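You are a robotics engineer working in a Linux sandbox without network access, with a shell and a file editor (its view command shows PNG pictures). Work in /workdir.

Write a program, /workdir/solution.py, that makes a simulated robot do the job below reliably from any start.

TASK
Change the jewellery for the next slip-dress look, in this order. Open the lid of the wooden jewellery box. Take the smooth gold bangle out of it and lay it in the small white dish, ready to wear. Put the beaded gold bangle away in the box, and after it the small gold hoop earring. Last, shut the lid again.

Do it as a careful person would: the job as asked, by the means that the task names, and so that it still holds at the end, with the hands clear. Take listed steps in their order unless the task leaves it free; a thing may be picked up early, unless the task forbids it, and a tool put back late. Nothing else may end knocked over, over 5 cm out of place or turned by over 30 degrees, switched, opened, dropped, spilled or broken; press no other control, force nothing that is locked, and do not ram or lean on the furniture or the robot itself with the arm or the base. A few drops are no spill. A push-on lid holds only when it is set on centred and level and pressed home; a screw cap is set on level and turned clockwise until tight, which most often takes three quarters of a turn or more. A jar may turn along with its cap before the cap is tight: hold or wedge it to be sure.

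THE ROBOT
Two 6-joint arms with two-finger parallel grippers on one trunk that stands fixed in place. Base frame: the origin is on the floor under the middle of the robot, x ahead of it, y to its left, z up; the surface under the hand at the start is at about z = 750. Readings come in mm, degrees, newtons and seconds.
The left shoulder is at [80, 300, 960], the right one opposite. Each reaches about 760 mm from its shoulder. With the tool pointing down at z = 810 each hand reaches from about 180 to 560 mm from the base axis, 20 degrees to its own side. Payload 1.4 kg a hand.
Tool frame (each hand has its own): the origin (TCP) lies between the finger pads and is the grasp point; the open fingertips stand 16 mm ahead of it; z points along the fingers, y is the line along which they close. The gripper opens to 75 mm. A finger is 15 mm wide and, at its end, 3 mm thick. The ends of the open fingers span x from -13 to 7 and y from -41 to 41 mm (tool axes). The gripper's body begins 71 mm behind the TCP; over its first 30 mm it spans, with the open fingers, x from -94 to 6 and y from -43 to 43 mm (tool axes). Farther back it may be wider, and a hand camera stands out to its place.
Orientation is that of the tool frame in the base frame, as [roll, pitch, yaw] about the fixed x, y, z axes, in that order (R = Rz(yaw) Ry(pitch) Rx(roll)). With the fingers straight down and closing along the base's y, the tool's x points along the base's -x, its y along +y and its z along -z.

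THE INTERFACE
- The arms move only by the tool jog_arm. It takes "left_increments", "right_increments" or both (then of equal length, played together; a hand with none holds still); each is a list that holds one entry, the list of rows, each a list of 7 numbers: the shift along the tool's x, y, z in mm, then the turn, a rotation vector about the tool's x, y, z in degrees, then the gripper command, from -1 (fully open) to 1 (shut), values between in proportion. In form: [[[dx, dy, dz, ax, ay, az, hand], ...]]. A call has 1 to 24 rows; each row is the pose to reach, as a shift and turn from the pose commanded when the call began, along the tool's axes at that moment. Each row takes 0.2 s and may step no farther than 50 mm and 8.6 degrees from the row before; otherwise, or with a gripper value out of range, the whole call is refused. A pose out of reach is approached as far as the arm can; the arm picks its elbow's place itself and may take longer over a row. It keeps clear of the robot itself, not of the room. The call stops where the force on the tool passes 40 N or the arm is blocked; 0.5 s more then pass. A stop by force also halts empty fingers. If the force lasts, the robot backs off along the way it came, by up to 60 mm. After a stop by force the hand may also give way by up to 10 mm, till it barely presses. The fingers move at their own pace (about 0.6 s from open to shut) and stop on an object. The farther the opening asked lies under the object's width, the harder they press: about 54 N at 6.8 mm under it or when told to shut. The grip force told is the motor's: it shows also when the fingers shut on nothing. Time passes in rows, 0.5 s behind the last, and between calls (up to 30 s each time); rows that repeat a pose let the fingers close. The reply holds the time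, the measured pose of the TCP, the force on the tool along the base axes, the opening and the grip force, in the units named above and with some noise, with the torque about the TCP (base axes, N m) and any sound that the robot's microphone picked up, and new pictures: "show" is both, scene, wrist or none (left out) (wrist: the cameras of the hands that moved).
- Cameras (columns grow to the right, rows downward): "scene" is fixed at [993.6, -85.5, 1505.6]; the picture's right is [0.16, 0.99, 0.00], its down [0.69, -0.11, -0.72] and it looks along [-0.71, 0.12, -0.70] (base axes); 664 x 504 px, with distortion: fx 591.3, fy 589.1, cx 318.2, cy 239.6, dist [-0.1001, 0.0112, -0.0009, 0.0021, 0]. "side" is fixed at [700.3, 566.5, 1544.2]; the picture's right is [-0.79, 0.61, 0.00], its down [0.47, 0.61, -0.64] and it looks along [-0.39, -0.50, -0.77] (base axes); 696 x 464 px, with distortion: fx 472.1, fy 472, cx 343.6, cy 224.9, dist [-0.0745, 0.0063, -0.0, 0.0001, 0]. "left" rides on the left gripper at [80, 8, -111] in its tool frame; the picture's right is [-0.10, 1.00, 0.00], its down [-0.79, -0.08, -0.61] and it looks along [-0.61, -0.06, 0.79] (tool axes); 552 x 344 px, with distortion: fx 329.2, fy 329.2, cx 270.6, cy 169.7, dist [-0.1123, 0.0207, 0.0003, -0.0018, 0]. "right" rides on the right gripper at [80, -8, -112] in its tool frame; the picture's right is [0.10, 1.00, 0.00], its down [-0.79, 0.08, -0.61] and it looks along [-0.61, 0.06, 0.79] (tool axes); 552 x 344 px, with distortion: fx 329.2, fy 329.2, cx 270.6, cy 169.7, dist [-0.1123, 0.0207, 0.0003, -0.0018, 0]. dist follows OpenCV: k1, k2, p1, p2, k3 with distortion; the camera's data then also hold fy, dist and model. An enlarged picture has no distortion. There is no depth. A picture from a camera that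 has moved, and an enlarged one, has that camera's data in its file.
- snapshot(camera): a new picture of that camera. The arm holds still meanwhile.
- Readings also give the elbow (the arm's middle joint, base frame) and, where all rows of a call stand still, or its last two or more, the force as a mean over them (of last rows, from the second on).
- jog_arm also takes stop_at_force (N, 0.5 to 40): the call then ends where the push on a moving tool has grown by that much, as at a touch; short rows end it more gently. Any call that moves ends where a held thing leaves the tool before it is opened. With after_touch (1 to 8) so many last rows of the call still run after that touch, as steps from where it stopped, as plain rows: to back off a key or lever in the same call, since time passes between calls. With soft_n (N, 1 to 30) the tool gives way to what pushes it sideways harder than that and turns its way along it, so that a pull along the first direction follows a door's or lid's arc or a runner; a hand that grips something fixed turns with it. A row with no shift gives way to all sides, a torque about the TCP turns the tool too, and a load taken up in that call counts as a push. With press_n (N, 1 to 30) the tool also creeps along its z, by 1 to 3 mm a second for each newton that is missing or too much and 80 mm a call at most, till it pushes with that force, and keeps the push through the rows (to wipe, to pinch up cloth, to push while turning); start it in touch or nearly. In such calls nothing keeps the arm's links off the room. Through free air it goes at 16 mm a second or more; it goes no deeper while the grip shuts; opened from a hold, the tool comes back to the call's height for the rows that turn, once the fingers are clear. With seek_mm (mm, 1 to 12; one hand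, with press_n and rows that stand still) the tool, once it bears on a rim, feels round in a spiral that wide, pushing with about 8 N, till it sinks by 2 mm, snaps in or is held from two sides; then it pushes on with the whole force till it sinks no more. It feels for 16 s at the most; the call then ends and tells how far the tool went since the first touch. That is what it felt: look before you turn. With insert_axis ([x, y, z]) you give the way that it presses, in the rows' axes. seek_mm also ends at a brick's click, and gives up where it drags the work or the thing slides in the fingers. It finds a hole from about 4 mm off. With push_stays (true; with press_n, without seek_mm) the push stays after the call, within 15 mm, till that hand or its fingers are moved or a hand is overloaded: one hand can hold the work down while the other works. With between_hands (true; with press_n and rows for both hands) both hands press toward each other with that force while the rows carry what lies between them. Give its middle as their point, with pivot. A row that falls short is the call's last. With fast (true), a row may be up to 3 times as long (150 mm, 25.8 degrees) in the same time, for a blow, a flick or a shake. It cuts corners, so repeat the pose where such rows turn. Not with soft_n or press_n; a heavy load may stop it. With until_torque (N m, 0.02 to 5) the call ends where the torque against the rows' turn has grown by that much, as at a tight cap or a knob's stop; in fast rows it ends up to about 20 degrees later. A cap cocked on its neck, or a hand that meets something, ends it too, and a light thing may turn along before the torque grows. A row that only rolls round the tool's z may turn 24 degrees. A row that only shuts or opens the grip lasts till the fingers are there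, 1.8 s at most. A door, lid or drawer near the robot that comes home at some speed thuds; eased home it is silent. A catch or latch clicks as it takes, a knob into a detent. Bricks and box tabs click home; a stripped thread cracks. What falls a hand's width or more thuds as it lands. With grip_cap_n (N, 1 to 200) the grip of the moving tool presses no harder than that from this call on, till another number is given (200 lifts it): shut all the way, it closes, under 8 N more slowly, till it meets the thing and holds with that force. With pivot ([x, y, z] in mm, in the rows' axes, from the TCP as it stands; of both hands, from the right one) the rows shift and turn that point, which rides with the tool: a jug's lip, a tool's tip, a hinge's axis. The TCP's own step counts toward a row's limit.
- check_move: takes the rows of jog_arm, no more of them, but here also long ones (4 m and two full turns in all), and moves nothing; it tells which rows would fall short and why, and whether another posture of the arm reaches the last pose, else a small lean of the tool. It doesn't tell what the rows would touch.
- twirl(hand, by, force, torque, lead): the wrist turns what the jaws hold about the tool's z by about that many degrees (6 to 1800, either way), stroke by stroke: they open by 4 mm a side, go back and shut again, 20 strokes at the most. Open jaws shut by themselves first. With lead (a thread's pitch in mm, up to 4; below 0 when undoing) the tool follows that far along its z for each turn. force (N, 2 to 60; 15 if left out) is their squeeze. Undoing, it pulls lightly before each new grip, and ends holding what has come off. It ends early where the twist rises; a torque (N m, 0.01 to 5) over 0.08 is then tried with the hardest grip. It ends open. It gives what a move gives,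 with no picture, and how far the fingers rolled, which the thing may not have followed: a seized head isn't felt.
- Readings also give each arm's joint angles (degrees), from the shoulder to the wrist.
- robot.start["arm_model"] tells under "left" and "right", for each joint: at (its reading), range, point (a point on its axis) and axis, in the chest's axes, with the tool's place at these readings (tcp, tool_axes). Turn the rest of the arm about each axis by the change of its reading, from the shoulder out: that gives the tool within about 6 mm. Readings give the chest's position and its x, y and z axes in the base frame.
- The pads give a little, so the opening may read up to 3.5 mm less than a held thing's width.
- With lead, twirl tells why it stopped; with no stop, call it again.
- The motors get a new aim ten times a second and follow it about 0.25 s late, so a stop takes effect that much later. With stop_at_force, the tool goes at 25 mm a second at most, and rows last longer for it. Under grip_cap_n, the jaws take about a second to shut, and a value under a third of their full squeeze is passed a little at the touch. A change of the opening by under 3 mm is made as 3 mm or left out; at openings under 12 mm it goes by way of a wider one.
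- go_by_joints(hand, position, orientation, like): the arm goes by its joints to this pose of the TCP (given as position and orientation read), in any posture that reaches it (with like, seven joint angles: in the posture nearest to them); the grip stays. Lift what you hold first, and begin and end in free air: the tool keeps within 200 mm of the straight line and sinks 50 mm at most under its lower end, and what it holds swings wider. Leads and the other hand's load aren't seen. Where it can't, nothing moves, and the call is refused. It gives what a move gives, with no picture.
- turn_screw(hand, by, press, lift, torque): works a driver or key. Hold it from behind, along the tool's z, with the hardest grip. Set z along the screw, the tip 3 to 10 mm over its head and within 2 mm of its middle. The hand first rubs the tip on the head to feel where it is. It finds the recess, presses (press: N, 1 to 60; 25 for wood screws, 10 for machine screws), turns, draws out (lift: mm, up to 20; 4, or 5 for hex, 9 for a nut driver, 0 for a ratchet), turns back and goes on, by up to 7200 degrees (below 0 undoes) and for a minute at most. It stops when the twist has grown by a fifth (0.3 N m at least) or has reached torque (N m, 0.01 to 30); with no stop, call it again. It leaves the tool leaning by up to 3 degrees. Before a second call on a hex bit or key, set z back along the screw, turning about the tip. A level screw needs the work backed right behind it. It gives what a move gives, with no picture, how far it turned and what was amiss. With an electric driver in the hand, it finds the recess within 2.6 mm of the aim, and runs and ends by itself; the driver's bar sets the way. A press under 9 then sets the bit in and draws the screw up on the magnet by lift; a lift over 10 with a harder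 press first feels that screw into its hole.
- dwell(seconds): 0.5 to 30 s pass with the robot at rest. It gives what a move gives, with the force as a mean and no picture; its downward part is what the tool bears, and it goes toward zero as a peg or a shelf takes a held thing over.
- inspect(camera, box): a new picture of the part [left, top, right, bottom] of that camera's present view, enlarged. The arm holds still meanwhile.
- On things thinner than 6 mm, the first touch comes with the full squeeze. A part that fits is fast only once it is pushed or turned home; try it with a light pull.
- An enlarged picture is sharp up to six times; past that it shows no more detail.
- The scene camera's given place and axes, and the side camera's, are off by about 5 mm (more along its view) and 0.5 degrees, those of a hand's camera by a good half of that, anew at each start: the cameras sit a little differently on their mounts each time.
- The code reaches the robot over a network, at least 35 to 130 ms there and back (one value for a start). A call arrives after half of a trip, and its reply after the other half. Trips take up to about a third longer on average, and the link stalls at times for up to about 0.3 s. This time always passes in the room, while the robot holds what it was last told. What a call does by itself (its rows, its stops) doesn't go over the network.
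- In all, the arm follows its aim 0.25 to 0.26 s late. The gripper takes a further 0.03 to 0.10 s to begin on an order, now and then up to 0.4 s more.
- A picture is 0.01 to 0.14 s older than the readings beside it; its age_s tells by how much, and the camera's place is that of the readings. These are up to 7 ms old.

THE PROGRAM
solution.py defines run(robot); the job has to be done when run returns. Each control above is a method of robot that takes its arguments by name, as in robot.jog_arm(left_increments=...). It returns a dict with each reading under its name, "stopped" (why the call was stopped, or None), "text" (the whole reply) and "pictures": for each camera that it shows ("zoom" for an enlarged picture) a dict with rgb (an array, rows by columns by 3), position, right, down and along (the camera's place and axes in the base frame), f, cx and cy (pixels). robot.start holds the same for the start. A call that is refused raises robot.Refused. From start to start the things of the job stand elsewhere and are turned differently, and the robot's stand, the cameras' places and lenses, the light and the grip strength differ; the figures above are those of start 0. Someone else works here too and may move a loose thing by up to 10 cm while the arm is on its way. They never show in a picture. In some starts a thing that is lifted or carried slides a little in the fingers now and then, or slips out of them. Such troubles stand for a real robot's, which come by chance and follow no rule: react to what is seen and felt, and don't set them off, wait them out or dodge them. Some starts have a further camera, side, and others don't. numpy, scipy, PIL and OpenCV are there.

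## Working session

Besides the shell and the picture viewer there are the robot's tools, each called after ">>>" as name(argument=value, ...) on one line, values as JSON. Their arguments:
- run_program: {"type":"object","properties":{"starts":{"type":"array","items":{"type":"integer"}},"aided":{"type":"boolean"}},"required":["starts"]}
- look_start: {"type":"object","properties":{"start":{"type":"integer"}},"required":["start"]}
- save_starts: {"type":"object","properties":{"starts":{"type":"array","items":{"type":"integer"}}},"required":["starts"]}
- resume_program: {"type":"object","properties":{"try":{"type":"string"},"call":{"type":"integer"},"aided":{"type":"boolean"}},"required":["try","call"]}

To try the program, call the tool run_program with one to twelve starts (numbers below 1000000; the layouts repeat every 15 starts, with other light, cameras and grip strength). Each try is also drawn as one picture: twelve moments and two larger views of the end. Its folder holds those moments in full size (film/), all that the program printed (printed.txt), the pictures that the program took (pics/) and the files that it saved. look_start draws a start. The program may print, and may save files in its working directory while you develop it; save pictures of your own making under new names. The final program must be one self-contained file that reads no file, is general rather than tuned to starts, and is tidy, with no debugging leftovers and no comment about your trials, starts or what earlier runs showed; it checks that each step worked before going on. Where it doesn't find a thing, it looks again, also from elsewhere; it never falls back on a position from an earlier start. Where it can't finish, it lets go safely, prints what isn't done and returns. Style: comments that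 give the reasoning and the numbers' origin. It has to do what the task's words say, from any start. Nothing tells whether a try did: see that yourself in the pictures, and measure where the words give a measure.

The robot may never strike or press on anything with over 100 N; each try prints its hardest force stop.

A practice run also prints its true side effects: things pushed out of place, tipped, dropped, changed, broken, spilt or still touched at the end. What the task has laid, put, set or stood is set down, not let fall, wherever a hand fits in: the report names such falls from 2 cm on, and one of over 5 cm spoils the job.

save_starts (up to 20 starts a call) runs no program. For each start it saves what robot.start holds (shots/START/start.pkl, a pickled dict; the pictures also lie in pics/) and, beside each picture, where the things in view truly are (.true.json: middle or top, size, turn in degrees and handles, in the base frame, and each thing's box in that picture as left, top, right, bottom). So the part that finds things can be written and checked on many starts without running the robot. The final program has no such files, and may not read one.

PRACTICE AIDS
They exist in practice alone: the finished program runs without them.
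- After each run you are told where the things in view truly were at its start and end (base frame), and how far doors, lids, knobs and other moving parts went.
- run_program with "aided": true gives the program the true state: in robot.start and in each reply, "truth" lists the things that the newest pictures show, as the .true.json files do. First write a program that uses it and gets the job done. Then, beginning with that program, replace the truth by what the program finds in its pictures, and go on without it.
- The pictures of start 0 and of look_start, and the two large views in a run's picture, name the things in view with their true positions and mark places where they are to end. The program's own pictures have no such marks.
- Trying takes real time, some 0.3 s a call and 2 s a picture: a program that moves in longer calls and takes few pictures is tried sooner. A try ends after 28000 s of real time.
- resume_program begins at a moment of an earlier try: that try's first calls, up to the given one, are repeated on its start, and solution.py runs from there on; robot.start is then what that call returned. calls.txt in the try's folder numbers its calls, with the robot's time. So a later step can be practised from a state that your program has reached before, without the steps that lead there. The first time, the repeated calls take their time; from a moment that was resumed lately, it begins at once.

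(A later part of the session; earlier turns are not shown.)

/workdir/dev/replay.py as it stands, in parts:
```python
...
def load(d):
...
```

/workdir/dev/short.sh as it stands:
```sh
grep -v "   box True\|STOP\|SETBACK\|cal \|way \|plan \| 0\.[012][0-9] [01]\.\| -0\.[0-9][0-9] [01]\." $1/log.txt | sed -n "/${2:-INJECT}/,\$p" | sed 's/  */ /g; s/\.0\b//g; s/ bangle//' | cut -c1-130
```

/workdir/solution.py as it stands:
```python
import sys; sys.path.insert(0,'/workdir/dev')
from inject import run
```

```bash
cd /workdir; sh dev/short.sh runs/027_start38 | grep -v "match\|hover"; sh dev/short.sh runs/027_start35 "drop.: .e" | grep -v "hover"
```

```text
[64] INJECT {'drop': 's', 'n': 3, 'at': 0.5}
[65] SLIP None 0.7 [408.4 137.8 816. ] ([407, 159, 759], 11, 3)
[72] off -6.881176583688767
[78] down [1.1 0.3 0.7] [ 1.1 2.1 2.8 0.7 -0.4 -0.1] ([410, 166, 770], 8, 25)
[79] width 4.9 [ 1.9 5.7 -0.2 1.3 -0.7 0. ] ([414, 176, 779], -2, 46)
[80] lifted 4.9 ([411, 168, 804], -3, 49)
[82] in hand 0.20 [ 8.7 -19.3 20.2]
[86] placed [-0.3 0.2 -0.1 -0.2 -0.2 0.1] 4.9 ([400, 158, 784], -5, 48)
[88] released ([402, 151, 758], -2, 3)
[91] off -8.631934066431493
[93] off 306.83179710932217
[99] down [ 1.2 -2. -2.1] [-0.7 0.6 2.6 0.1 0. -0.1] ([565, 342, 755], -55, 0)
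[100] width 9.8 [ 3. 0.6 2.9 0.2 -0.8 0.1] ([569, 341, 756], -63, 0)
[101] lifted 9.8 ([561, 340, 779], -63, 2)
[103] in hand 0.55 [-2.3 1.4 1.1]
[103] INJECT {'drop': 'b', 'n': 3, 'at': 0.3}
[104] SLIP None 0.3 [445.5 -9.7 876.5] ([499, 15, 761], -113, 180)
[114] off -7.247404972582217
[121] down [-0.3 0.2 -0.7] [ 1.3 -1.3 0.6 -0.1 -0.1 -0.1] ([499, 15, 761], -113, 180)
[122] width 13.6 [ 1.5 -1.7 0.8 -0.5 0. 0.5] ([499, 9, 762], -118, 179)
[123] lifted 13.3 ([501, 10, 817], -120, 179)
[125] in hand 0.62 [ 0.1 0. -8.4]
[132] placed [ 0.8 -0.4 0.4 -0.1 -0.3 0. ] 13.3 ([479, 14, 762], -91, 179)
[134] released ([479, 14, 761], -91, 180)
[137] off -19.168646418330297
[140] off 108.71779744832963
[146] off 114.4679855130857
[154] down [-2. -0.3 -1.1] [ 2.1 2.1 0.9 0.3 -0.6 -0.1] ([589, -186, 752], 22, 0)
[155] width 5.9 [ 0.5 -0. 0.7 -0.2 -0.5 -0.3] ([587, -186, 752], 27, 0)
[156] lifted 5.9 ([589, -184, 794], 27, 1)
[157] SLIP stopped in row 15 (right hand): the held thing left the tool; the commanded pose is now the measured one 0 [ 511.1 -111
[162] off 63.99811481751067
[168] down [-1.2 -1.5 2.1] [-0.9 -0.8 -2.4 0. 0.3 0. ] ([552, -137, 752], -44, 0)
[169] width 5.2 [ 0.6 -0.8 -2.4 0.3 -0. 0.3] ([550, -137, 752], -44, 1)
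[169] INJECT {'drop': 'e', 'n': 3, 'at': 0.3}
[170] SLIP None 0 [ 534.8 -144.2 777.2] ([550, -138, 752], -44, 0)
[175] off 65.3481368865485
[181] down [-2.1 -1.9 2.6] [ 0. -0.4 -2.9 0. 0.1 0.1] ([550, -138, 752], -44, 0)
[182] width 4.9 [ 0.1 -0.5 -3.1 0.2 -0.1 0. ] ([545, -139, 752], -36, 0)
[183] lifted 4.9 ([543, -140, 784], -36, 1)
[186] in hand 0.45 [-4.2 -1.3 -4.8]
[192] placed [ 3.3 2.7 1.4 0.8 -1. 0.1] 4.9 ([480, -53, 759], 97, 1)
[194] released ([477, -54, 758], 96, 0)
[197] off -20.430951979715005
[205] tab 29.7 [ 3.5 0.2 3.2 -0. -0.8 0.1]
[207] swung 29.7 [1.5]
[0] SCENARIO [{'drop': 's', 'n': 2, 'at': 0.9}, {'drop': 'b', 'n': 2, 'at': 0.55}, {'drop': 'b', 'n': 4, 'at': 0.5}, {'drop': 'e',
[28] match earring [ 486. -220. 752.2] 0.69 1.00 110 [0. 0.] False
[30] match earring [ 503.2 -218.8 752.2] 0.73 1.00 110 [0. 0.] False
[32] match beaded [381.4 266.6 755. ] 0.78 1.00 230 [0. 0.] 8.5
[34] match beaded [384.2 267.2 755. ] 0.85 1.00 350 [0. 0.] 24.3
[41] tab 29.7 [ 0.4 0.3 -0.2 -0.2 0.2 0.2]
[43] swung 29.7 [104.7]
[50] match d [530.4 145. 767. ] 0.71 0.69 15 [0. 0.] False
[50] match d [538.8 478.6 767. ] 0.38 1.00 165 [0. 0.] False
[52] match d [530.4 143.2 767. ] 0.80 1.00 30 [0. 0.] False
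[54] match smooth [477.6 -63.5 759. ] 0.76 1.00 120 [0. 0.] 1.6
[54] off inf
[61] down [-0.5 0.4 -0.5] [ 0.1 0.3 -0.3 -0. 0.1 0. ] ([484, -59, 759], 1, 0)
[62] width 7.3 [ 1.3 -0.2 -0.3 -0. -0.2 0. ] ([487, -59, 759], 5, 1)
[63] lifted 4.8 ([476, -57, 822], -15, 19)
[63] INJECT {'drop': 's', 'n': 2, 'at': 0.9}
[64] SLIP None 0 [484. 160. 847.] ([470, 128, 763], -51, 19)
[69] match smooth [380.6 268.6 753. ] 0.70 1.00 200 [0. 0.] 8.3
[69] match smooth [464.6 136.8 753. ] 0.46 0.61 250 [0. 0.] 2
[71] match smooth [464.8 125.3 753. ] 0.85 1.00 20 [-12. 0.] 4.3
[73] match d [531. 143.2 767. ] 0.68 1.00 30 [0. 0.] False
[73] off 55.55756679698807
[80] down [ 0.3 -2.1 6.1] [-0.3 1.3 -4.8 0.2 0.2 0. ] ([470, 128, 763], -51, 19)
[81] width 6.4 [ 1.3 0.6 -5. 0.1 -0.2 -0. ] ([468, 126, 763], -54, 20)
[82] lifted 6.4 ([465, 126, 798], -54, 19)
[84] in hand 0.72 [ 15. 0.1 -10.3]
[84] match d [529.8 146.2 767. ] 0.89 0.67 45 [0. 0.] False
[92] placed [-0.5 0.1 1.6 0. 0.1 -0.1] 6.2 ([531, 149, 775], 11, 20)
[94] released ([533, 148, 759], 11, 3)
[97] match smooth [528.4 146.2 759. ] 0.81 1.00 270 [0. 0.] 1.3
[97] match d [531.4 145. 767. ] 0.66 0.78 30 [0. 0.] False
[97] off -9.768901115719249
[99] match beaded [384.8 269.2 755. ] 0.85 1.00 350 [0. 0.] 24.2
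[99] off 285.9683323217709
[105] down [ 0.5 -2.1 1.4] [ 0.4 0.3 -0.7 -0.1 0.2 -0.2] ([388, 269, 755], 125, 0)
[106] width 13.4 [ 1. -0.2 -0.4 0.1 0. -0.2] ([388, 268, 756], 125, 0)
[107] lifted 13.2 ([387, 267, 788], 125, 0)
[107] INJECT {'drop': 'b', 'n': 2, 'at': 0.55}
[108] SLIP None 0 [390.2 52. 863.6] ([405, 86, 755], 123, 0)
[113] match beaded [398.6 85.4 755. ] 0.75 0.78 300 [0. 0.] 12.3
[113] match beaded [525.2 142.6 761. ] 0.76 0.64 160 [0. 0.] 1.7
[115] match beaded [398.6 82.6 755. ] 0.85 1.00 330 [0. 0.] 23.7
[115] off 99.29136765779785
[123] down [-0.4 -1. 3.4] [ 1.4 -1. -2.3 -0.2 -0.1 0.2] ([405, 86, 755], 123, 0)
[124] width 9.8 [ 2.1 -1.8 -2.4 -0.4 -0.3 0.2] ([402, 82, 756], 125, 0)
[125] lifted 9.8 ([399, 86, 791], 125, 1)
[125] INJECT {'drop': 'b', 'n': 4, 'at': 0.5}
[126] SLIP None 0 [363.2 -10.5 898.8] ([380, 16, 755], 149, 0)
[129] match beaded [373.2 14. 755. ] 0.84 0.94 320 [0. 0.] 24.2
[131] match beaded [372.6 12.6 755. ] 0.84 1.00 340 [0. 0.] 27.1
[131] off 81.26097735370104
[138] down [-1.1 -1.4 2.9] [-1.9 0.8 -1.8 -0.1 0.2 -0. ] ([380, 16, 755], 149, 0)
[139] width 9.8 [-1. -0.8 -1.8 -0.3 -0.1 -0. ] ([372, 16, 756], 161, 0)
[140] lifted 9.8 ([373, 16, 787], 161, 1)
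[142] in hand 0.52 [-2.1 1.7 2. ]
[150] placed [ 0.8 -1.2 0.8 -0.4 -0.4 -0. ] 9.8 ([480, -37, 764], -166, 4)
[152] released ([480, -36, 761], -167, 0)
[157] match beaded [476.7 -40.8 761. ] 0.74 0.92 180 [0. 0.] 22
[157] off -20.68553246229436
[160] match earring [ 500.6 -218.2 752.2] 0.72 1.00 110 [0. 0.] False
[160] off 96.89023480745124
[166] down [ 1.2 -1.5 2.3] [-1.3 -0.9 0.2 -0. 0.4 -0.2] ([494, -222, 752], 108, 0)
[167] width 5.9 [-0.4 -1.8 0. -0.4 0.2 -0.2] ([492, -225, 752], 115, 1)
[168] lifted 5.9 ([493, -223, 780], 115, 1)
[168] INJECT {'drop': 'e', 'n': 2, 'at': 0.7}
[169] SLIP None 0 [452.8 -79.6 916.7] ([450, -74, 764], 160, 23)
[172] match earring [454.9 -71.1 758.2] 0.62 0.61 30 [ -0. -22.] False
[174] match earring [461.5 -67.9 758.2] 0.51 0.58 70 [0. 0.] False
[174] off -9.1709290541569
[182] down [ 0.7 -2.9 2.9] [ 0.7 -0. -1.2 0.2 -0.1 -0. ] ([452, -77, 766], 172, 34)
[183] width 5.3 [ 1.1 -1.1 -1.4 -0.1 -0.2 0.2] ([454, -76, 764], 150, 24)
[184] lifted 5.3 ([453, -75, 823], 150, 24)
[186] in hand 0.47 [ 12.6 -12.3 -17.9]
[190] placed [ 1.1 0.1 1. 0.1 -0. -0.3] 5.3 ([477, -105, 765], -110, 24)
[192] released ([475, -105, 758], -113, 0)
[195] match earring [ 483. -103.8 758.2] 0.65 1.00 250 [0. 0.] False
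[195] off -17.8381825337907
[204] tab 29.7 [ 0.9 -0.1 0.5 0.2 -0. -0. ]
[206] swung 29.7 [1.3]
```

```bash
cd /workdir; cat > dev/track.py <<'F'
import sys,pickle,numpy as np
np.set_printoptions(precision=0,suppress=True,legacy='1.25')
L=pickle.load(open(sys.argv[1]+'/log.pkl','rb'));name=sys.argv[2];s=sys.argv[3]
for i in range(int(sys.argv[4]),int(sys.argv[5])+1):
    n,k,o=L[i]
    if n!='jog_arm': continue
    t=[t for t in o.get('truth',[]) if name in t['name'] and 'top' not in t]
    print(i,'%.1f'%o['time'],np.array(o[s+'_position']),np.array(o[s+'_orientation']),o[s+'_opening'],o[s+'_finger_force'],t and (np.array(t[0]['centre']),t[0].get('yaw'),t[0].get('tilt')))
F
python dev/track.py runs/027_start38 beaded left 101 135; echo; python dev/track.py runs/028_start39 beaded right 158 170; echo; python dev/track.py runs/027_start38 earring right 146 158; grep -n "^\[1[45][0-9]\]" runs/027_start38/log.txt | cut -c1-230
```

```text
101 175.9 [563. 311. 788.] [-180.   15. -176.] 9.8 22.0 (array([561., 340., 779.]), -63.0, 2)
102 180.2 [406.   6. 895.] [178.  17. 175.] 9.8 22.4 (array([407.,  26., 887.]), -72.0, 1)
104 185.7 [433.  -0. 872.] [178.  19. 175.] 0.3 0.1 (array([499.,  15., 761.]), -113.0, 180)
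105 187.2 [434.  -1. 871.] [178.  19. 175.] 74.9 0.0 (array([499.,  15., 761.]), -113.0, 180)
106 191.0 [512. 346. 876.] [-179.    2. -175.] 74.9 0.1 (array([499.,  15., 761.]), -113.0, 180)
108 194.8 [313. 299. 924.] [-179.   -6.  179.] 74.9 0.1 (array([499.,  15., 761.]), -113.0, 180)
110 197.7 [367. 165. 892.] [-179.  -16.  155.] 74.9 0.1 (array([499.,  15., 761.]), -113.0, 180)
113 202.5 [423.  68. 908.] [-179.    2.  146.] 74.9 0.0 (array([499.,  15., 761.]), -113.0, 180)
115 206.1 [424.  68. 908.] [-179.    2.  146.] 28.0 0.0 (array([499.,  15., 761.]), -113.0, 180)
116 208.3 [463.   9. 832.] [-180.   21.  147.] 28.0 0.1 (array([499.,  15., 761.]), -113.0, 180)
118 209.7 [481.  -6. 836.] [-180.   22.  147.] 28.0 0.0 (array([499.,  15., 761.]), -113.0, 180)
119 211.1 [481.  -2. 784.] [180.  22. 147.] 28.0 0.1 (array([499.,  15., 761.]), -113.0, 180)
120 212.1 [483.  -6. 785.] [-180.   22.  147.] 28.0 0.0 (array([499.,  15., 761.]), -113.0, 180)
121 213.7 [483.  -6. 768.] [-180.   22.  147.] 28.0 0.2 (array([499.,  15., 761.]), -113.0, 180)
122 216.7 [483.  -6. 768.] [-179.   22.  148.] 13.6 16.2 (array([499.,   9., 762.]), -118.0, 179)
123 218.7 [483.  -6. 824.] [-180.   21.  146.] 13.3 15.8 (array([501.,  10., 817.]), -120.0, 179)
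124 221.4 [391.   9. 880.] [177.  21. 175.] 13.3 16.3 (array([394.,  30., 873.]), -90.0, 179)
126 224.2 [476. -11. 841.] [179.  23. 176.] 13.3 16.2 (array([479.,  10., 833.]), -91.0, 179)
127 225.2 [475.  -8. 837.] [179.  22. 175.] 13.3 16.3 (array([478.,  12., 830.]), -91.0, 180)
128 226.2 [476.  -8. 837.] [179.  22. 175.] 13.3 16.1 (array([478.,  13., 830.]), -91.0, 180)
129 227.9 [474.  -6. 828.] [178.  21. 176.] 13.3 16.2 (array([476.,  15., 821.]), -90.0, 179)
130 230.0 [473.  -5. 775.] [178.  21. 175.] 13.3 16.4 (array([476.,  15., 768.]), -91.0, 179)
131 231.2 [476.  -8. 772.] [179.  22. 175.] 13.3 15.7 (array([480.,  13., 765.]), -91.0, 179)
132 232.2 [475.  -8. 769.] [178.  22. 175.] 13.3 16.3 (array([479.,  14., 762.]), -91.0, 179)
133 233.4 [475.  -8. 769.] [178.  22. 175.] 20.3 0.0 (array([479.,  14., 761.]), -91.0, 180)
134 235.4 [475.  -8. 829.] [178.  21. 175.] 20.3 0.0 (array([479.,  14., 761.]), -91.0, 180)
135 237.4 [475.  -8. 832.] [178.  22. 175.] 74.9 0.0 (array([479.,  14., 761.]), -91.0, 180)

158 306.0 [476. -58. 793.] [-180.   20. -177.] 27.6 0.2 (array([480., -24., 761.]), 45.0, 0)
159 307.6 [477. -57. 774.] [-180.   20. -177.] 27.6 0.6 (array([480., -24., 761.]), 45.0, 0)
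160 310.6 [477. -57. 774.] [-180.   21. -177.] 13.2 17.2 (array([481., -28., 762.]), 43.0, 0)
161 312.6 [475. -57. 831.] [ 180.   20. -177.] 13.2 16.7 (array([477., -27., 817.]), 43.0, 1)
162 314.5 [404. -63. 898.] [-180.   20. -178.] 13.2 16.5 (array([409., -34., 884.]), 41.0, 1)
164 317.0 [478. -58. 844.] [ 180.   21. -177.] 13.2 16.6 (array([481., -27., 831.]), 42.0, 1)
165 318.0 [474. -64. 839.] [-180.   20. -177.] 13.2 16.6 (array([477., -33., 826.]), 42.0, 1)
166 319.0 [477. -64. 839.] [-180.   20. -178.] 13.2 16.6 (array([479., -33., 826.]), 42.0, 0)
167 320.6 [476. -64. 785.] [ 180.   21. -178.] 13.2 16.3 (array([479., -34., 772.]), 42.0, 0)
168 321.7 [476. -63. 774.] [-180.   20. -177.] 13.2 16.8 (array([480., -34., 762.]), 42.0, 0)
169 322.9 [476. -63. 774.] [-180.   21. -178.] 20.2 0.1 (array([480., -34., 761.]), 42.0, 0)
170 324.9 [476. -64. 835.] [-180.   20. -177.] 20.2 0.1 (array([479., -35., 761.]), 42.0, 0)

147 266.9 [ 523. -208.  941.] [-179.   10. -166.] 22.4 0.0 (array([ 589., -186.,  752.]), 22.0, 0)
148 269.4 [ 557. -184.  810.] [179.  12. 148.] 22.4 0.0 (array([ 589., -186.,  752.]), 22.0, 0)
150 270.9 [ 580. -190.  807.] [178.  13. 149.] 22.4 0.1 (array([ 589., -186.,  752.]), 22.0, 0)
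151 272.1 [ 580. -193.  778.] [179.  12. 148.] 22.4 0.0 (array([ 589., -186.,  752.]), 22.0, 0)
152 273.2 [ 579. -194.  776.] [179.  12. 148.] 22.4 0.0 (array([ 589., -186.,  752.]), 22.0, 0)
153 274.2 [ 583. -193.  785.] [178.  13. 148.] 22.4 0.1 (array([ 589., -186.,  752.]), 22.0, 0)
154 275.8 [ 583. -191.  770.] [178.  13. 148.] 22.4 0.1 (array([ 589., -186.,  752.]), 22.0, 0)
155 278.8 [ 581. -193.  769.] [178.  13. 148.] 5.9 23.5 (array([ 587., -186.,  752.]), 27.0, 0)
156 280.4 [ 584. -192.  812.] [178.  13. 148.] 5.9 22.9 (array([ 589., -184.,  794.]), 27.0, 1)
157 285.1 [ 522. -110.  872.] [ 176.   25. -131.] 0.0 42.1 (array([ 552., -137.,  752.]), -44.0, 0)
158 287.1 [ 522. -109.  872.] [ 176.   25. -131.] 74.9 0.0 (array([ 552., -137.,  752.]), -44.0, 0)
95:[140]    match earring [ 603.4 -174.8  752.2] 0.63 1.00 20.0 [-12.   0.] False
96:[140] off 108.71779744832963
97:[140] plan right earring [('20.3', 43, 20, 0, -1), ('25.7', -32, 20, 0, 1), ('17.2', 73, 25, 0, -1), ('26.8', -32, 25, 0, 1), ('18.4', 73, 30, 0, -1), ('32.3', -17, 30, 0, 1), ('21.5', 73, 35, 0, -1), ('33.9', -62, 0, 9, 1), ('
98:[143]   hover [-13.5  -7.8  -2.9] 0.06 1.00
99:[143] SETBACK the earring isn't where it was
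100:[146]    match earring [ 583.4 -180.8  752.2] 0.63 1.00 20.0 [0. 0.] False
101:[146] off 114.4679855130857
102:[146] plan right earring [('19.0', 88, 10, 0, -1), ('11.5', -32, 10, 0, 1), ('15.1', 13, 15, 0, -1), ('15.9', 13, 15, 0, 1), ('14.7', 13, 20, 0, -1), ('17.5', 13, 20, 0, 1)]
103:[149]   hover [-3.6  0.   0. ] 0.72 0.83
104:[154]   down [-2.  -0.3 -1.1] [ 2.1  2.1  0.9  0.3 -0.6 -0.1] ([589.0, -186.0, 752.0], 22.0, 0)
105:[155]   width 5.9 [ 0.5 -0.   0.7 -0.2 -0.5 -0.3] ([587.0, -186.0, 752.0], 27.0, 0)
106:[156]   lifted 5.9 ([589.0, -184.0, 794.0], 27.0, 1)
107:[156]    way 0 21.0 15
108:[157] SLIP stopped in row 15 (right hand): the held thing left the tool; the commanded pose is now the measured one 0.0 [ 511.1 -111.1  868.3] ([552.0, -137.0, 752.0], -44.0, 0)
109:[157] STOP the ring has slipped out 0.0 [ 511.1 -111.1  868.3]
110:[157] SETBACK the right arm was stopped: the ring has slipped out
```

```bash
cd /workdir && ls dev && wc -l dev/p*.py && cat dev/final.sh && cat dev/p0_doc* dev/p1*.py
```

```text
__pycache__
build.sh
cal1.py
cal2.py
cal3.py
dbg.py
ds.py
final.sh
fric.py
inj.sh
inject.py
kin.py
lib.py
mkrings.py
mont.py
off.py
old
p0_doc.py
p1_base.py
p2_box.py
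p3_things.py
p4_hand.py
p5_job.py
prog.py
queue.json
replay.py
short.sh
summ.py
t_bare.py
t_bare2.py
t_grip.py
t_moved.py
t_moved2.py
t_prop.py
t_slide.py
t_tab.py
t_tilt.py
t_wood.py
track.py
vis.py
     9 dev/p0_doc.py
   142 dev/p1_base.py
   152 dev/p2_box.py
   177 dev/p3_things.py
   402 dev/p4_hand.py
   664 dev/p5_job.py
  1547 dev/prog.py
  3093 total
cd /workdir/dev; cat p[0-9]_*.py | grep -v '# DEV$' > /workdir/solution.py
python -m py_compile /workdir/solution.py && wc -l /workdir/solution.py && awk 'length>100{print FILENAME": "FNR": "length}' /workdir/solution.py
"""Change the jewellery: open the box, lay the smooth bangle in the dish, put the beaded bangle and
then the earring in the box, and shut the lid.

Everything is found in pictures by its outline; only sizes are given, in mm. The arms' readings are
too coarse for an earring, so each arm first calibrates itself on the shut box, and a hand only
takes what its own camera has just seen. Every step ends with a look at its result, and is done
again if something has slipped or been moved.
"""

from collections import namedtuple
from itertools import product

import cv2
import numpy as np
from scipy.linalg import block_diag
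from scipy.ndimage import gaussian_filter1d, map_coordinates, uniform_filter1d
from scipy.optimize import minimize
from scipy.spatial.transform import Rotation

TABLE = 750.0
UP = np.array([0.0, 0.0, 1.0])


class Trouble(Exception):
    """A step that cannot be done."""


class Setback(Trouble):
    """A stopped arm, a slip or a blocked way: worth another go."""


# ---------------------------------------------------------------------------------------------
# Poses: 4 x 4 matrices, mm and degrees
# ---------------------------------------------------------------------------------------------

def turn(rotvec):
    return cv2.Rodrigues(np.radians(np.asarray(rotvec, float)))[0]


def rotvec_of(R):
    return np.degrees(Rotation.from_matrix(R).as_rotvec())


def pose(p=(0, 0, 0), R=np.eye(3)):
    T = np.eye(4)
    T[:3, :3], T[:3, 3] = R, p
    return T


def about(point, rotvec, shift=(0, 0, 0)):
    """A turn about a point, then a shift."""
    R = turn(rotvec)
    return pose(np.asarray(point) - R @ point + shift, R)


def inv(T):
    return pose(-T[:3, :3].T @ T[:3, 3], T[:3, :3].T)


def apply(T, points):
    return np.asarray(points, float) @ T[:3, :3].T + T[:3, 3]


def gap(A, B):
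    """Shift and turn (base axes) that lead from pose A to pose B."""
    return np.r_[B[:3, 3] - A[:3, 3], rotvec_of(B[:3, :3] @ A[:3, :3].T)]


def between(A, B, s):
    d = gap(A, B) * s
    return pose(A[:3, 3] + d[:3], turn(d[3:]) @ A[:3, :3])


def raised(T, by):
    return pose(UP * by) @ T


def nearest_rotation(M):
    u, _, v = np.linalg.svd(np.asarray(M, float))
    return u @ v


def heading(degrees):
    return np.array([np.cos(np.radians(degrees)), np.sin(np.radians(degrees)), 0.0])


def attitude(yaw, lean, bank=0.0):
    """Fingers down, camera facing along yaw, then the fingers swung forward by lean and sideways
    by bank. The lean is about the closing line, so it leaves both tips at one height."""
    return turn([0, 0, yaw]) @ turn([bank, 0, 0]) @ turn([0, -lean, 0]) @ np.diag([-1.0, 1, -1])


def tool_at(point, R, tool_point):
    """The tool pose that brings a point of the tool to a point in the room."""
    return pose(np.asarray(point, float) - R @ np.asarray(tool_point, float), R)


# ---------------------------------------------------------------------------------------------
# Pictures
# ---------------------------------------------------------------------------------------------

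class View:
    """A picture with its camera."""

    def __init__(self, picture):
        self.rgb = picture["rgb"]
        self.height, self.width = self.rgb.shape[:2]
        axes = np.transpose([picture["right"], picture["down"], picture["along"]])
        self.T = pose(picture["position"], nearest_rotation(axes))
        self.f = np.array([picture["f"], picture.get("fy", picture["f"])], float)
        self.centre = np.array([picture["cx"], picture["cy"]], float)
        self.dist = np.array(picture.get("dist", np.zeros(5)), float)
        self.hidden = np.zeros((self.height, self.width), np.uint8)
        self.blocks = []

    def distort(self, n):
        x, y = n[..., 0], n[..., 1]
        r2 = np.minimum(x * x + y * y, 1.6)  # the polynomial folds back far outside the picture
        k1, k2, p1, p2 = self.dist[:4]
        g = 1 + k1 * r2 + k2 * r2 * r2
        return np.stack([x * g + 2 * p1 * x * y + p2 * (r2 + 2 * x * x),
                         y * g + p1 * (r2 + 2 * y * y) + 2 * p2 * x * y], -1)

    def project(self, points, T=None):
        c = apply(inv(self.T if T is None else T), points)
        return self.distort(c[..., :2] / np.maximum(c[..., 2:], 1.0)) * self.f + self.centre

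    def rays(self, pixels, T=None):
        seen = (np.asarray(pixels, float) - self.centre) / self.f
        n = seen.copy()
        for _ in range(8):
            n += seen - self.distort(n)
        R = (self.T if T is None else T)[:3, :3]
        return np.concatenate([n, np.ones(n.shape[:-1] + (1,))], -1) @ R.T

    def inside(self, pixels, margin=0):
        limit = np.array([self.width, self.height]) - 1 - margin
        return ((pixels >= margin) & (pixels <= limit)).all(-1)

    def outline(self, points, grow=0):
        """Mask of the convex hull of points in the room."""
        mask = np.zeros((self.height, self.width), np.uint8)
        hull = cv2.convexHull(np.clip(self.project(points), -3000, 3000).round().astype(np.int32))
        cv2.fillConvexPoly(mask, hull, 1)
        if grow:
            cv2.polylines(mask, [hull], True, 1, 2 * grow + 1)
        return mask


def sample(image, pixels):
    return map_coordinates(image, [pixels[..., 1], pixels[..., 0]], order=1, mode="nearest")
```

```bash
cd /workdir && cat dev/p2*.py
```

```text
# ---------------------------------------------------------------------------------------------
# The box. Its frame: origin under its middle, x from the tab to the hinge, z up.
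# ---------------------------------------------------------------------------------------------

HINGE = np.array([60.0, 0.0, 50.0])
LID_OPEN = 105.0
# Lower corner, upper corner, radius of the edges, whether it swings with the lid.
BOX_PARTS = [((-60, -85, 0), (60, 85, 50), 2.5, False),
             ((-60, -85, 50), (60, 85, 58), 1.5, True),
             ((-78, -15, 51), (-58, 15, 57), 1.5, True)]
INSIDE, BOX_FLOOR, BOX_RIM = np.array([54.0, 79.0]), 6.0, 50.0  # half sizes and heights
WALLS = [((-60, -85, 0), (-54, 85, 50)), ((54, -85, 0), (60, 85, 50)),
         ((-60, -85, 0), (60, -79, 50)), ((-60, 79, 0), (60, 85, 50))]


def box_frame(x, y, yaw):
    return pose([x, y, TABLE], turn([0, 0, yaw]))


def lid_swing(angle):
    return about(HINGE, [0, angle, 0])


def corners(low, high):
    return np.array([[x, y, z] for x in (low[0], high[0]) for y in (low[1], high[1])
                     for z in (low[2], high[2])], float)


def box_blocks(angle):
    """The parts shrunk by their edge radius: a rounded block is such a core, grown again."""
    return [(np.add(low, r), np.subtract(high, r), r, lid_swing(angle if swings else 0))
            for low, high, r, swings in BOX_PARTS]


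def box_obstacles(frame, angle):
    """The hollow box with its lid, as blocks in the room."""
    parts = [(np.array(low), np.array(high), 0, np.eye(4)) for low, high in WALLS]
    return [(low, high, r, frame @ T) for low, high, r, T in parts + box_blocks(angle)[1:]]


def clearance(blocks, points):
    """The least distance from the points to the blocks."""
    least = np.inf
    for low, high, r, T in blocks:
        local = apply(inv(T), points)
        outside = np.maximum(np.maximum(low - local, local - high), 0)
        least = min(least, np.sqrt((outside ** 2).sum(-1).min()) - r)
    return least


def first_hit(blocks, origin, rays, grown=False):
    """How far along each ray the first block lies (inf: none)."""
    nearest = np.full(rays.shape[:-1], np.inf)
    for low, high, r, T in blocks:
        o, d = apply(inv(T), origin), rays @ T[:3, :3] + 1e-9
        a, b = (low - r * grown - o) / d, (high + r * grown - o) / d
        enter, leave = np.minimum(a, b).max(-1), np.maximum(a, b).min(-1)
        nearest = np.where((enter < leave) & (enter > 0), np.minimum(enter, nearest), nearest)
    return nearest


def box_contour(T, angle):
    """Points on the box's outline (box frame) for a camera at T, their outward normals, and
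    whether they swing with the lid."""
    blocks, points, normals, swings = box_blocks(angle), [], [], []
    for (low, high, r, part), spec in zip(blocks, BOX_PARTS):
        c = corners(low, high)
        for i, j in [(i, i | bit) for bit in (1, 2, 4) for i in range(8) if not i & bit]:
            n = max(1, int(np.linalg.norm(c[j] - c[i]) / 4))
            line = apply(part, c[i] + np.outer((np.arange(n) + 0.5) / n, c[j] - c[i]))
            out = np.cross(line - T[:3, 3], part[:3, :3] @ (c[j] - c[i]))
            out /= np.linalg.norm(out, axis=1, keepdims=True)
            out *= np.sign(out[0] @ (line[0] - apply(part, (low + high) / 2)))
            reach = ((apply(part, c) - line[0]) @ out[0]).max()
            if reach < 0.01:  # the whole block lies on one side of this edge
                points.append(line + r * out)
                normals.append(out)
                swings += [spec[3]] * n
    points, normals = np.vstack(points), np.vstack(normals)
    free = np.isinf(first_hit(blocks, T[:3, 3], points + 1.6 * normals - T[:3, 3], grown=True))
    return points[free], normals[free], np.array(swings)[free]


def box_edges(view, T, angle, reach):
    """Search up to reach steps across the expected outline for the change from wood to table; a
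    step is a pixel, or a millimetre where that is more. Gives the outline's points in view,
    whether each swings with the lid, the pixel found for it, the step across the outline there,
    whether the change was clear, and how much it counts: little where glare hides the wood."""
    points, out, swings = box_contour(T, angle)
    pixels = view.project(points, T)
    normal = view.project(points + out, T) - pixels
    normal /= np.minimum(np.linalg.norm(normal, axis=1, keepdims=True), 1) + 1e-9
    keep = view.inside(pixels, 4) & (sample(view.hidden, pixels) == 0)
    points, swings, pixels, normal = points[keep], swings[keep], pixels[keep], normal[keep]
    steps = np.arange(-reach - 2, reach + 2.1, 0.5)
    lines = pixels[:, None] + steps[:, None] * normal[:, None]
    a = view.rgb.astype(np.float32)
    drop = -2 * gaussian_filter1d(sample(a[..., 0] - a[..., 2], lines), 2, axis=1, order=1)
    drop[(sample(view.hidden, lines) > 0) | ~view.inside(lines)] = 0
    drop[:, :3] = drop[:, -3:] = 0
    rows, best = np.arange(len(points)), np.clip(drop.argmax(1), 1, len(steps) - 2)
    before, peak, after = drop[rows, best - 1], drop[rows, best], drop[rows, best + 1]
    offset = steps[best] + 0.25 * (before - after) / (before - 2 * peak + after - 1e-9)
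    good = (peak > 3) & (before > 0) & (after > 0)  # 3 grey levels a step: above the grain
    counts = np.where(~good & (sample(a.min(-1), pixels - 3 * normal) > 235), 0.3, 1)
    pixels += np.where(good, offset, 0)[:, None] * normal
    return points, swings, pixels, normal, good, counts


def wood_map(view):
    """+1 on light wood, -1 elsewhere, 0 behind the fingers. Relative to the brightness, the wood
    has 0.1 to 0.25 more green over blue than the grey things, which show the camera's cast."""
    a = cv2.GaussianBlur(view.rgb, (0, 0), 1).astype(np.float32)
    red, green = ((a[..., k] - a[..., 2]) / (a.max(-1) + 25) for k in (0, 1))
    grey = (np.abs(red) < 0.2) & (a.min(-1) > 80) & (a.max(-1) < 250)
    wood = (green > (np.median(green[grey]) if grey.any() else 0) + 0.08) & (red > green)
    return np.where(view.hidden > 0, 0, 2.0 * wood - 1).astype(np.float32)


def spot_box(view, angle, near=None):
    """Rough place (x, y, yaw) of the box, anywhere in reach or near a guess, and its match: the
    share of wood inside its outline less that in a band around it (2 at best)."""
    middle = np.r_[(480, 0) if near is None else near[:2], TABLE]
    scale = min(1, np.linalg.norm(middle - view.T[:3, 3]) / view.f[0] / 3)  # 3 mm a pixel will do
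    wood = cv2.resize(wood_map(view), None, fx=scale, fy=scale, interpolation=cv2.INTER_AREA)
    parts = np.array([apply(T, corners(low - r, high + r))
                      for low, high, r, T in box_blocks(angle)[:2]])

    def match(place):
        pixels = (view.project(apply(box_frame(*place), parts)) + 0.5) * scale - 0.5
        if not view.inside(pixels[0].mean(0) / scale):
            return -2.0
        mask = np.zeros(wood.shape, np.uint8)
        for part in np.clip(pixels, -2000, 2000):
            cv2.fillConvexPoly(mask, cv2.convexHull((part * 16).astype(np.int32)), 1, shift=4)
        band = cv2.dilate(mask, np.ones((11, 11), np.uint8)) > mask
        return wood[mask > 0].mean() - (wood[band].mean() if band.any() else 1)

    if near is None:
        grid = [(x, y, yaw) for x in range(320, 660, 30) for y in range(-300, 301, 30)
                for yaw in (-45, 0, 45)]
    else:  # someone may have moved it by 100 mm
        grid = [np.add(near, (x, y, yaw)) for x in range(-120, 121, 20)
                for y in range(-120, 121, 20) for yaw in (-25, 0, 25)]
    start = np.array(max(grid, key=match), float)
    fit = minimize(lambda place: -match(place), start, method="Nelder-Mead",
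                   options={"initial_simplex": start + np.vstack([np.zeros(3), 12 * np.eye(3)]),
                            "xatol": 0.5, "fatol": 0.002})
    x, y, yaw = fit.x
    return np.array([x, y, (yaw + 90) % 180 - 90]), -fit.fun
```

```bash
cd /workdir && cat dev/p3*.py
```

```text
# ---------------------------------------------------------------------------------------------
# The jewellery and the dish: outlines of known size, slid over the picture of a plane
# ---------------------------------------------------------------------------------------------

Ring = namedtuple("Ring", "name radius wire")  # radii of the hoop's middle line and of its wire
# Where a thing lies, how well it matches (-1 to 1), how much of it shows, and how it is turned.
# tilt points to the low end of a ring that leans on something, and is as long as its angle.
Find = namedtuple("Find", "at score seen yaw tilt", defaults=[0, 0, 0, np.zeros(3)])
SMOOTH = Ring("smooth bangle", 31.0, 3.0)
BEADED = Ring("beaded bangle", 33.0, 5.0)
EARRING = Ring("earring", 15.8, 2.2)
DISH_AXES, DISH_RIM = np.array([52.5, 45.0]), 17.0
SPOKES = np.array([heading(a) for a in range(0, 360, 10)])


def ring_points(ring, frame):
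    """Points round the outside of a ring that lies in a frame's xy plane."""
    return apply(frame, np.vstack([SPOKES * (ring.radius + ring.wire) + sign * ring.wire * UP
                                   for sign in (-1, 1)]))


def read_at(view, image, points):
    """The image's values at points in the room; NaN where they are out of sight."""
    pixels, eye = view.project(points), view.T[:3, 3]
    values = sample(image, pixels)
    values[~view.inside(pixels) | (sample(view.hidden, pixels) > 0)
           | (first_hit(view.blocks, eye, points - eye, grown=True) < 1)] = np.nan
    return values


def flatten(view, image, plane, half, step):
    """The image as seen on a square grid in a plane."""
    line = np.arange(-half, half + step / 2, step)
    grid = apply(plane, np.stack(np.broadcast_arrays(line[:, None], line, 0), -1))
    blur = 0.4 * step * view.f[0] / np.linalg.norm(plane[:3, 3] - view.T[:3, 3])
    return grid, read_at(view, cv2.GaussianBlur(image, (0, 0), max(blur, 0.6)), grid)


def slide(flat, margin, offsets):
    """For each offset (in grid steps), the values at that offset from every inner grid point."""
    n = len(flat) - 2 * margin
    return np.array([flat[i:i + n, j:j + n]
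                     for i, j in np.round(offsets[:, :2]).astype(int) + margin])


def best_place(grid, margin, votes, avoid):
    """Votes (-1 to 1, NaN if unseen) of the points of an outline, for each of its places."""
    total, places = np.nansum(votes, 0), grid[margin:-margin, margin:-margin]
    for point in avoid:
        total[np.linalg.norm((places - point)[..., :2], axis=-1) < 20] = -len(votes)
    i, j = np.unravel_index(total.argmax(), total.shape)
    seen = np.isfinite(votes[:, i, j]).sum()
    return places[i, j], total[i, j] / max(seen, 1), seen / len(votes), (i, j)


def match_ring(view, ring, plane, half, step, avoid=()):
    """The best place for a ring within half mm of the plane's origin. Gold has more green over
    blue than the table, the dish or the wood, so the wire must top both of its sides in that."""
    a = view.rgb.astype(np.float32)
    ray = apply(inv(plane), view.T[:3, 3])
    # Seen at a slant, the wire covers a wider strip of the plane.
    wide = np.hypot(1, SPOKES @ ray / ray[2])[:, None].clip(1, 2.5)
    blur = max(step, 1.5 * np.linalg.norm(ray) / view.f[0], 1.5)
    side, half_wire = (ring.wire + blur) * wide, 0.45 * ring.wire * wide
    margin = int((ring.radius + side.max()) / step) + 1
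    grid, flat = flatten(view, a[..., 1] - a[..., 2], plane, (margin + half // step) * step, step)
    inner, *wire, outer = (slide(flat, margin, SPOKES * (ring.radius + d) / step)
                           for d in (-side, -half_wire, 0, half_wire, side))
    ridge = sum(wire) / 3 - np.maximum(inner, outer)
    votes = np.maximum(ridge / (np.abs(ridge) + 8), -0.3)  # 8 grey levels: clear of the grain
    at, score, seen, (i, j) = best_place(grid, margin, votes, avoid)
    # The earring is open over 70 degrees: that is the stretch with the least gold.
    arc = uniform_filter1d(np.nan_to_num(ridge[:, i, j], nan=15), 7, mode="wrap")
    return Find(at, score, seen, 10.0 * arc.argmin())


def ring_frame(ring, find):
    """The frame of a ring that is found: as if laid flat, then propped up about its low end."""
    low = find.at + ring.radius * find.tilt / max(np.linalg.norm(find.tilt), 1)
    return about(low, np.cross(UP, find.tilt)) @ pose(find.at)


def match_leaning(view, ring, flat):
    """A ring that has slipped may lean on the dish, the box or another ring. Gives such a find if
    it matches clearly better than the flat one."""
    eye, finds = view.T[:3, 3], [(flat.score * flat.seen, flat)]

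    def at_height(point, z):  # along the line of sight
        return eye + (point - eye) * (z - eye[2]) / (point[2] - eye[2])

    for angle, way in product((12, 22, 35, 50), SPOKES[::3]):
        frame = ring_frame(ring, flat._replace(tilt=angle * way))
        plane = pose(at_height(flat.at, frame[2, 3]), frame[:3, :3])
        find = match_ring(view, ring, plane, 12, 1.2)
        at = flat.at + at_height(find.at, frame[2, 3]) - frame[:3, 3]
        finds.append((find.score * min(find.seen, flat.seen) - 0.06 - angle / 600,
                      find._replace(at=at, tilt=angle * way)))
    return max(finds, key=lambda pair: pair[0])[1]


def ring_scores(view, ring, frames):
    """How well a ring matches the view in each of many frames, at any slant."""
    a = cv2.GaussianBlur(view.rgb, (0, 0), 1).astype(np.float32)
    out = SPOKES @ frames[:, :3, :3].transpose(0, 2, 1)
    wire = frames[:, None, :3, 3] + ring.radius * out
    across = np.cross(np.cross(frames[:, None, :3, 2], out), wire - view.T[:3, 3])
    across /= np.linalg.norm(across, axis=-1, keepdims=True)
    on, beside = (np.mean([read_at(view, a[..., 1] - a[..., 2], wire + d * across) for d in ds], 0)
                  for ds in (np.array([-0.6, 0, 0.6]) * ring.wire, np.array([-1, 1]) * (ring.wire + 2)))
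    votes = np.maximum((on - beside) / (np.abs(on - beside) + 15), -0.3)
    return np.nansum(votes, 1) / np.maximum(np.isfinite(votes).sum(1), len(SPOKES) / 2)


def match_propped(view, ring, box):
    """The best place for a ring that has fallen against a wall of the box, inside or outside."""
    finds = []
    for yaw, side, angle in product((0, 90, 180, 270), (-1, 1), range(30, 81, 4)):
        floor, (cos, sin, _) = BOX_FLOOR * (side < 0), heading(angle)
        # How far its low end is from the wall: its top touches that, or it lies on the rim.
        foot = min(2 * ring.radius * cos + ring.wire,
                   ((BOX_RIM - floor - ring.wire) * cos + ring.wire) / sin)
        wall, length = np.roll(INSIDE + 6 * (side > 0), yaw // 90)
        frame = box @ pose(R=turn([0, 0, yaw]))
        for y in np.arange(ring.radius - length, length - ring.radius, 2.0):
            at = [wall + side * (foot - ring.radius), y, floor + ring.wire]
            finds.append(Find(apply(frame, at), tilt=side * angle * frame[:3, 0]))
    scores = ring_scores(view, ring, np.array([ring_frame(ring, find) for find in finds]))
    return finds[scores.argmax()]._replace(score=scores.max())


def ripple(view, frame):
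    """By how many per cent the brightness along a bangle swings in step with 18 beads."""
    angles = np.arange(0, 360, 2)
    circles = apply(frame, np.multiply.outer(np.arange(29, 38, 2), [heading(a) for a in angles]))
    light = 100 * np.log(read_at(view, view.rgb.mean(-1) + 20, circles))
    change = np.nan_to_num(light - np.roll(light, 5, axis=1)) / 2  # over half a bead
    power = (np.abs(np.fft.rfft(change)[:, 17:20]) ** 2).sum(1).mean()
    return 2 * np.sqrt(power) / max(np.isfinite(light).sum(1).mean(), 1)


def match_dish(view, middle, half, step, avoid=()):
    """The best place and turn for the dish. It is white on pale grey, so only its rim tells:
    outside it is darker or bluer, and inside it is smooth and nearly colourless."""
    a = view.rgb.astype(np.float32) + 10
    plane = pose([middle[0], middle[1], TABLE + DISH_RIM])
    blur = max(1.2 * step, 1.5 * np.linalg.norm(plane[:3, 3] - view.T[:3, 3]) / view.f[0], 2.0)
    margin = int((DISH_AXES[0] + blur) / step) + 1
    size = (margin + half // step) * step
    grid, light = flatten(view, 100 * np.log(a.mean(-1)), plane, size, step)  # in per cent
    tint = flatten(view, 100 * (a[..., 0] - a[..., 2]) / a.mean(-1), plane, size, step)[1]
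    finds = []
    for yaw in range(0, 180, 15):
        R = turn([0, 0, yaw])[:2, :2]
        rim, out = SPOKES[:, :2] * DISH_AXES @ R.T, SPOKES[:, :2] @ R.T
        (l0, l1, l2), (t0, t1, t2) = ([slide(flat, margin, (rim + d * blur * out) / step)
                                       for d in (-2.6, -0.8, 1)] for flat in (light, tint))
        edge = np.maximum(l1 - l2, 2 * (t1 - t2)) - 0.5 * np.abs(l1 - l0) - 2 * np.abs(t1 - t0) - 2
        votes = edge / (np.abs(edge) + 3)  # 3 per cent: clear of the grain
        votes[np.abs(t0) > 22] = -0.5
        finds.append(Find(*best_place(grid, margin, votes, avoid)[:3], yaw))
    return max(finds, key=lambda find: find.score * find.seen)


def is_bare(view, spot, radius, table):
    """Whether a disc is all in sight, free of edges, and of the colour that the table has round a
    point known to be on it. Shadows are soft, and change the brightness more than the tint."""
    a = 100 * np.log(cv2.GaussianBlur(view.rgb, (0, 0), 1.2).astype(np.float32) + 20)  # per cent
    disc = np.multiply.outer(np.linspace(0.1, 1, 10), SPOKES)
    here, usual = (np.array([read_at(view, a[..., k], at + size * disc) for k in range(3)])
                   for at, size in ((spot, radius), (table, 50)))
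    if np.isnan(here).any() or np.isnan(usual).all():
        return False
    red, green, blue = np.median(here, (1, 2)) - np.nanmedian(usual, (1, 2))
    return (np.abs(np.diff(here[2], 2, axis=0)).max() < 6
            and abs(blue) < 45 and abs(green - blue) < 4 and abs(red - blue) < 10)
```

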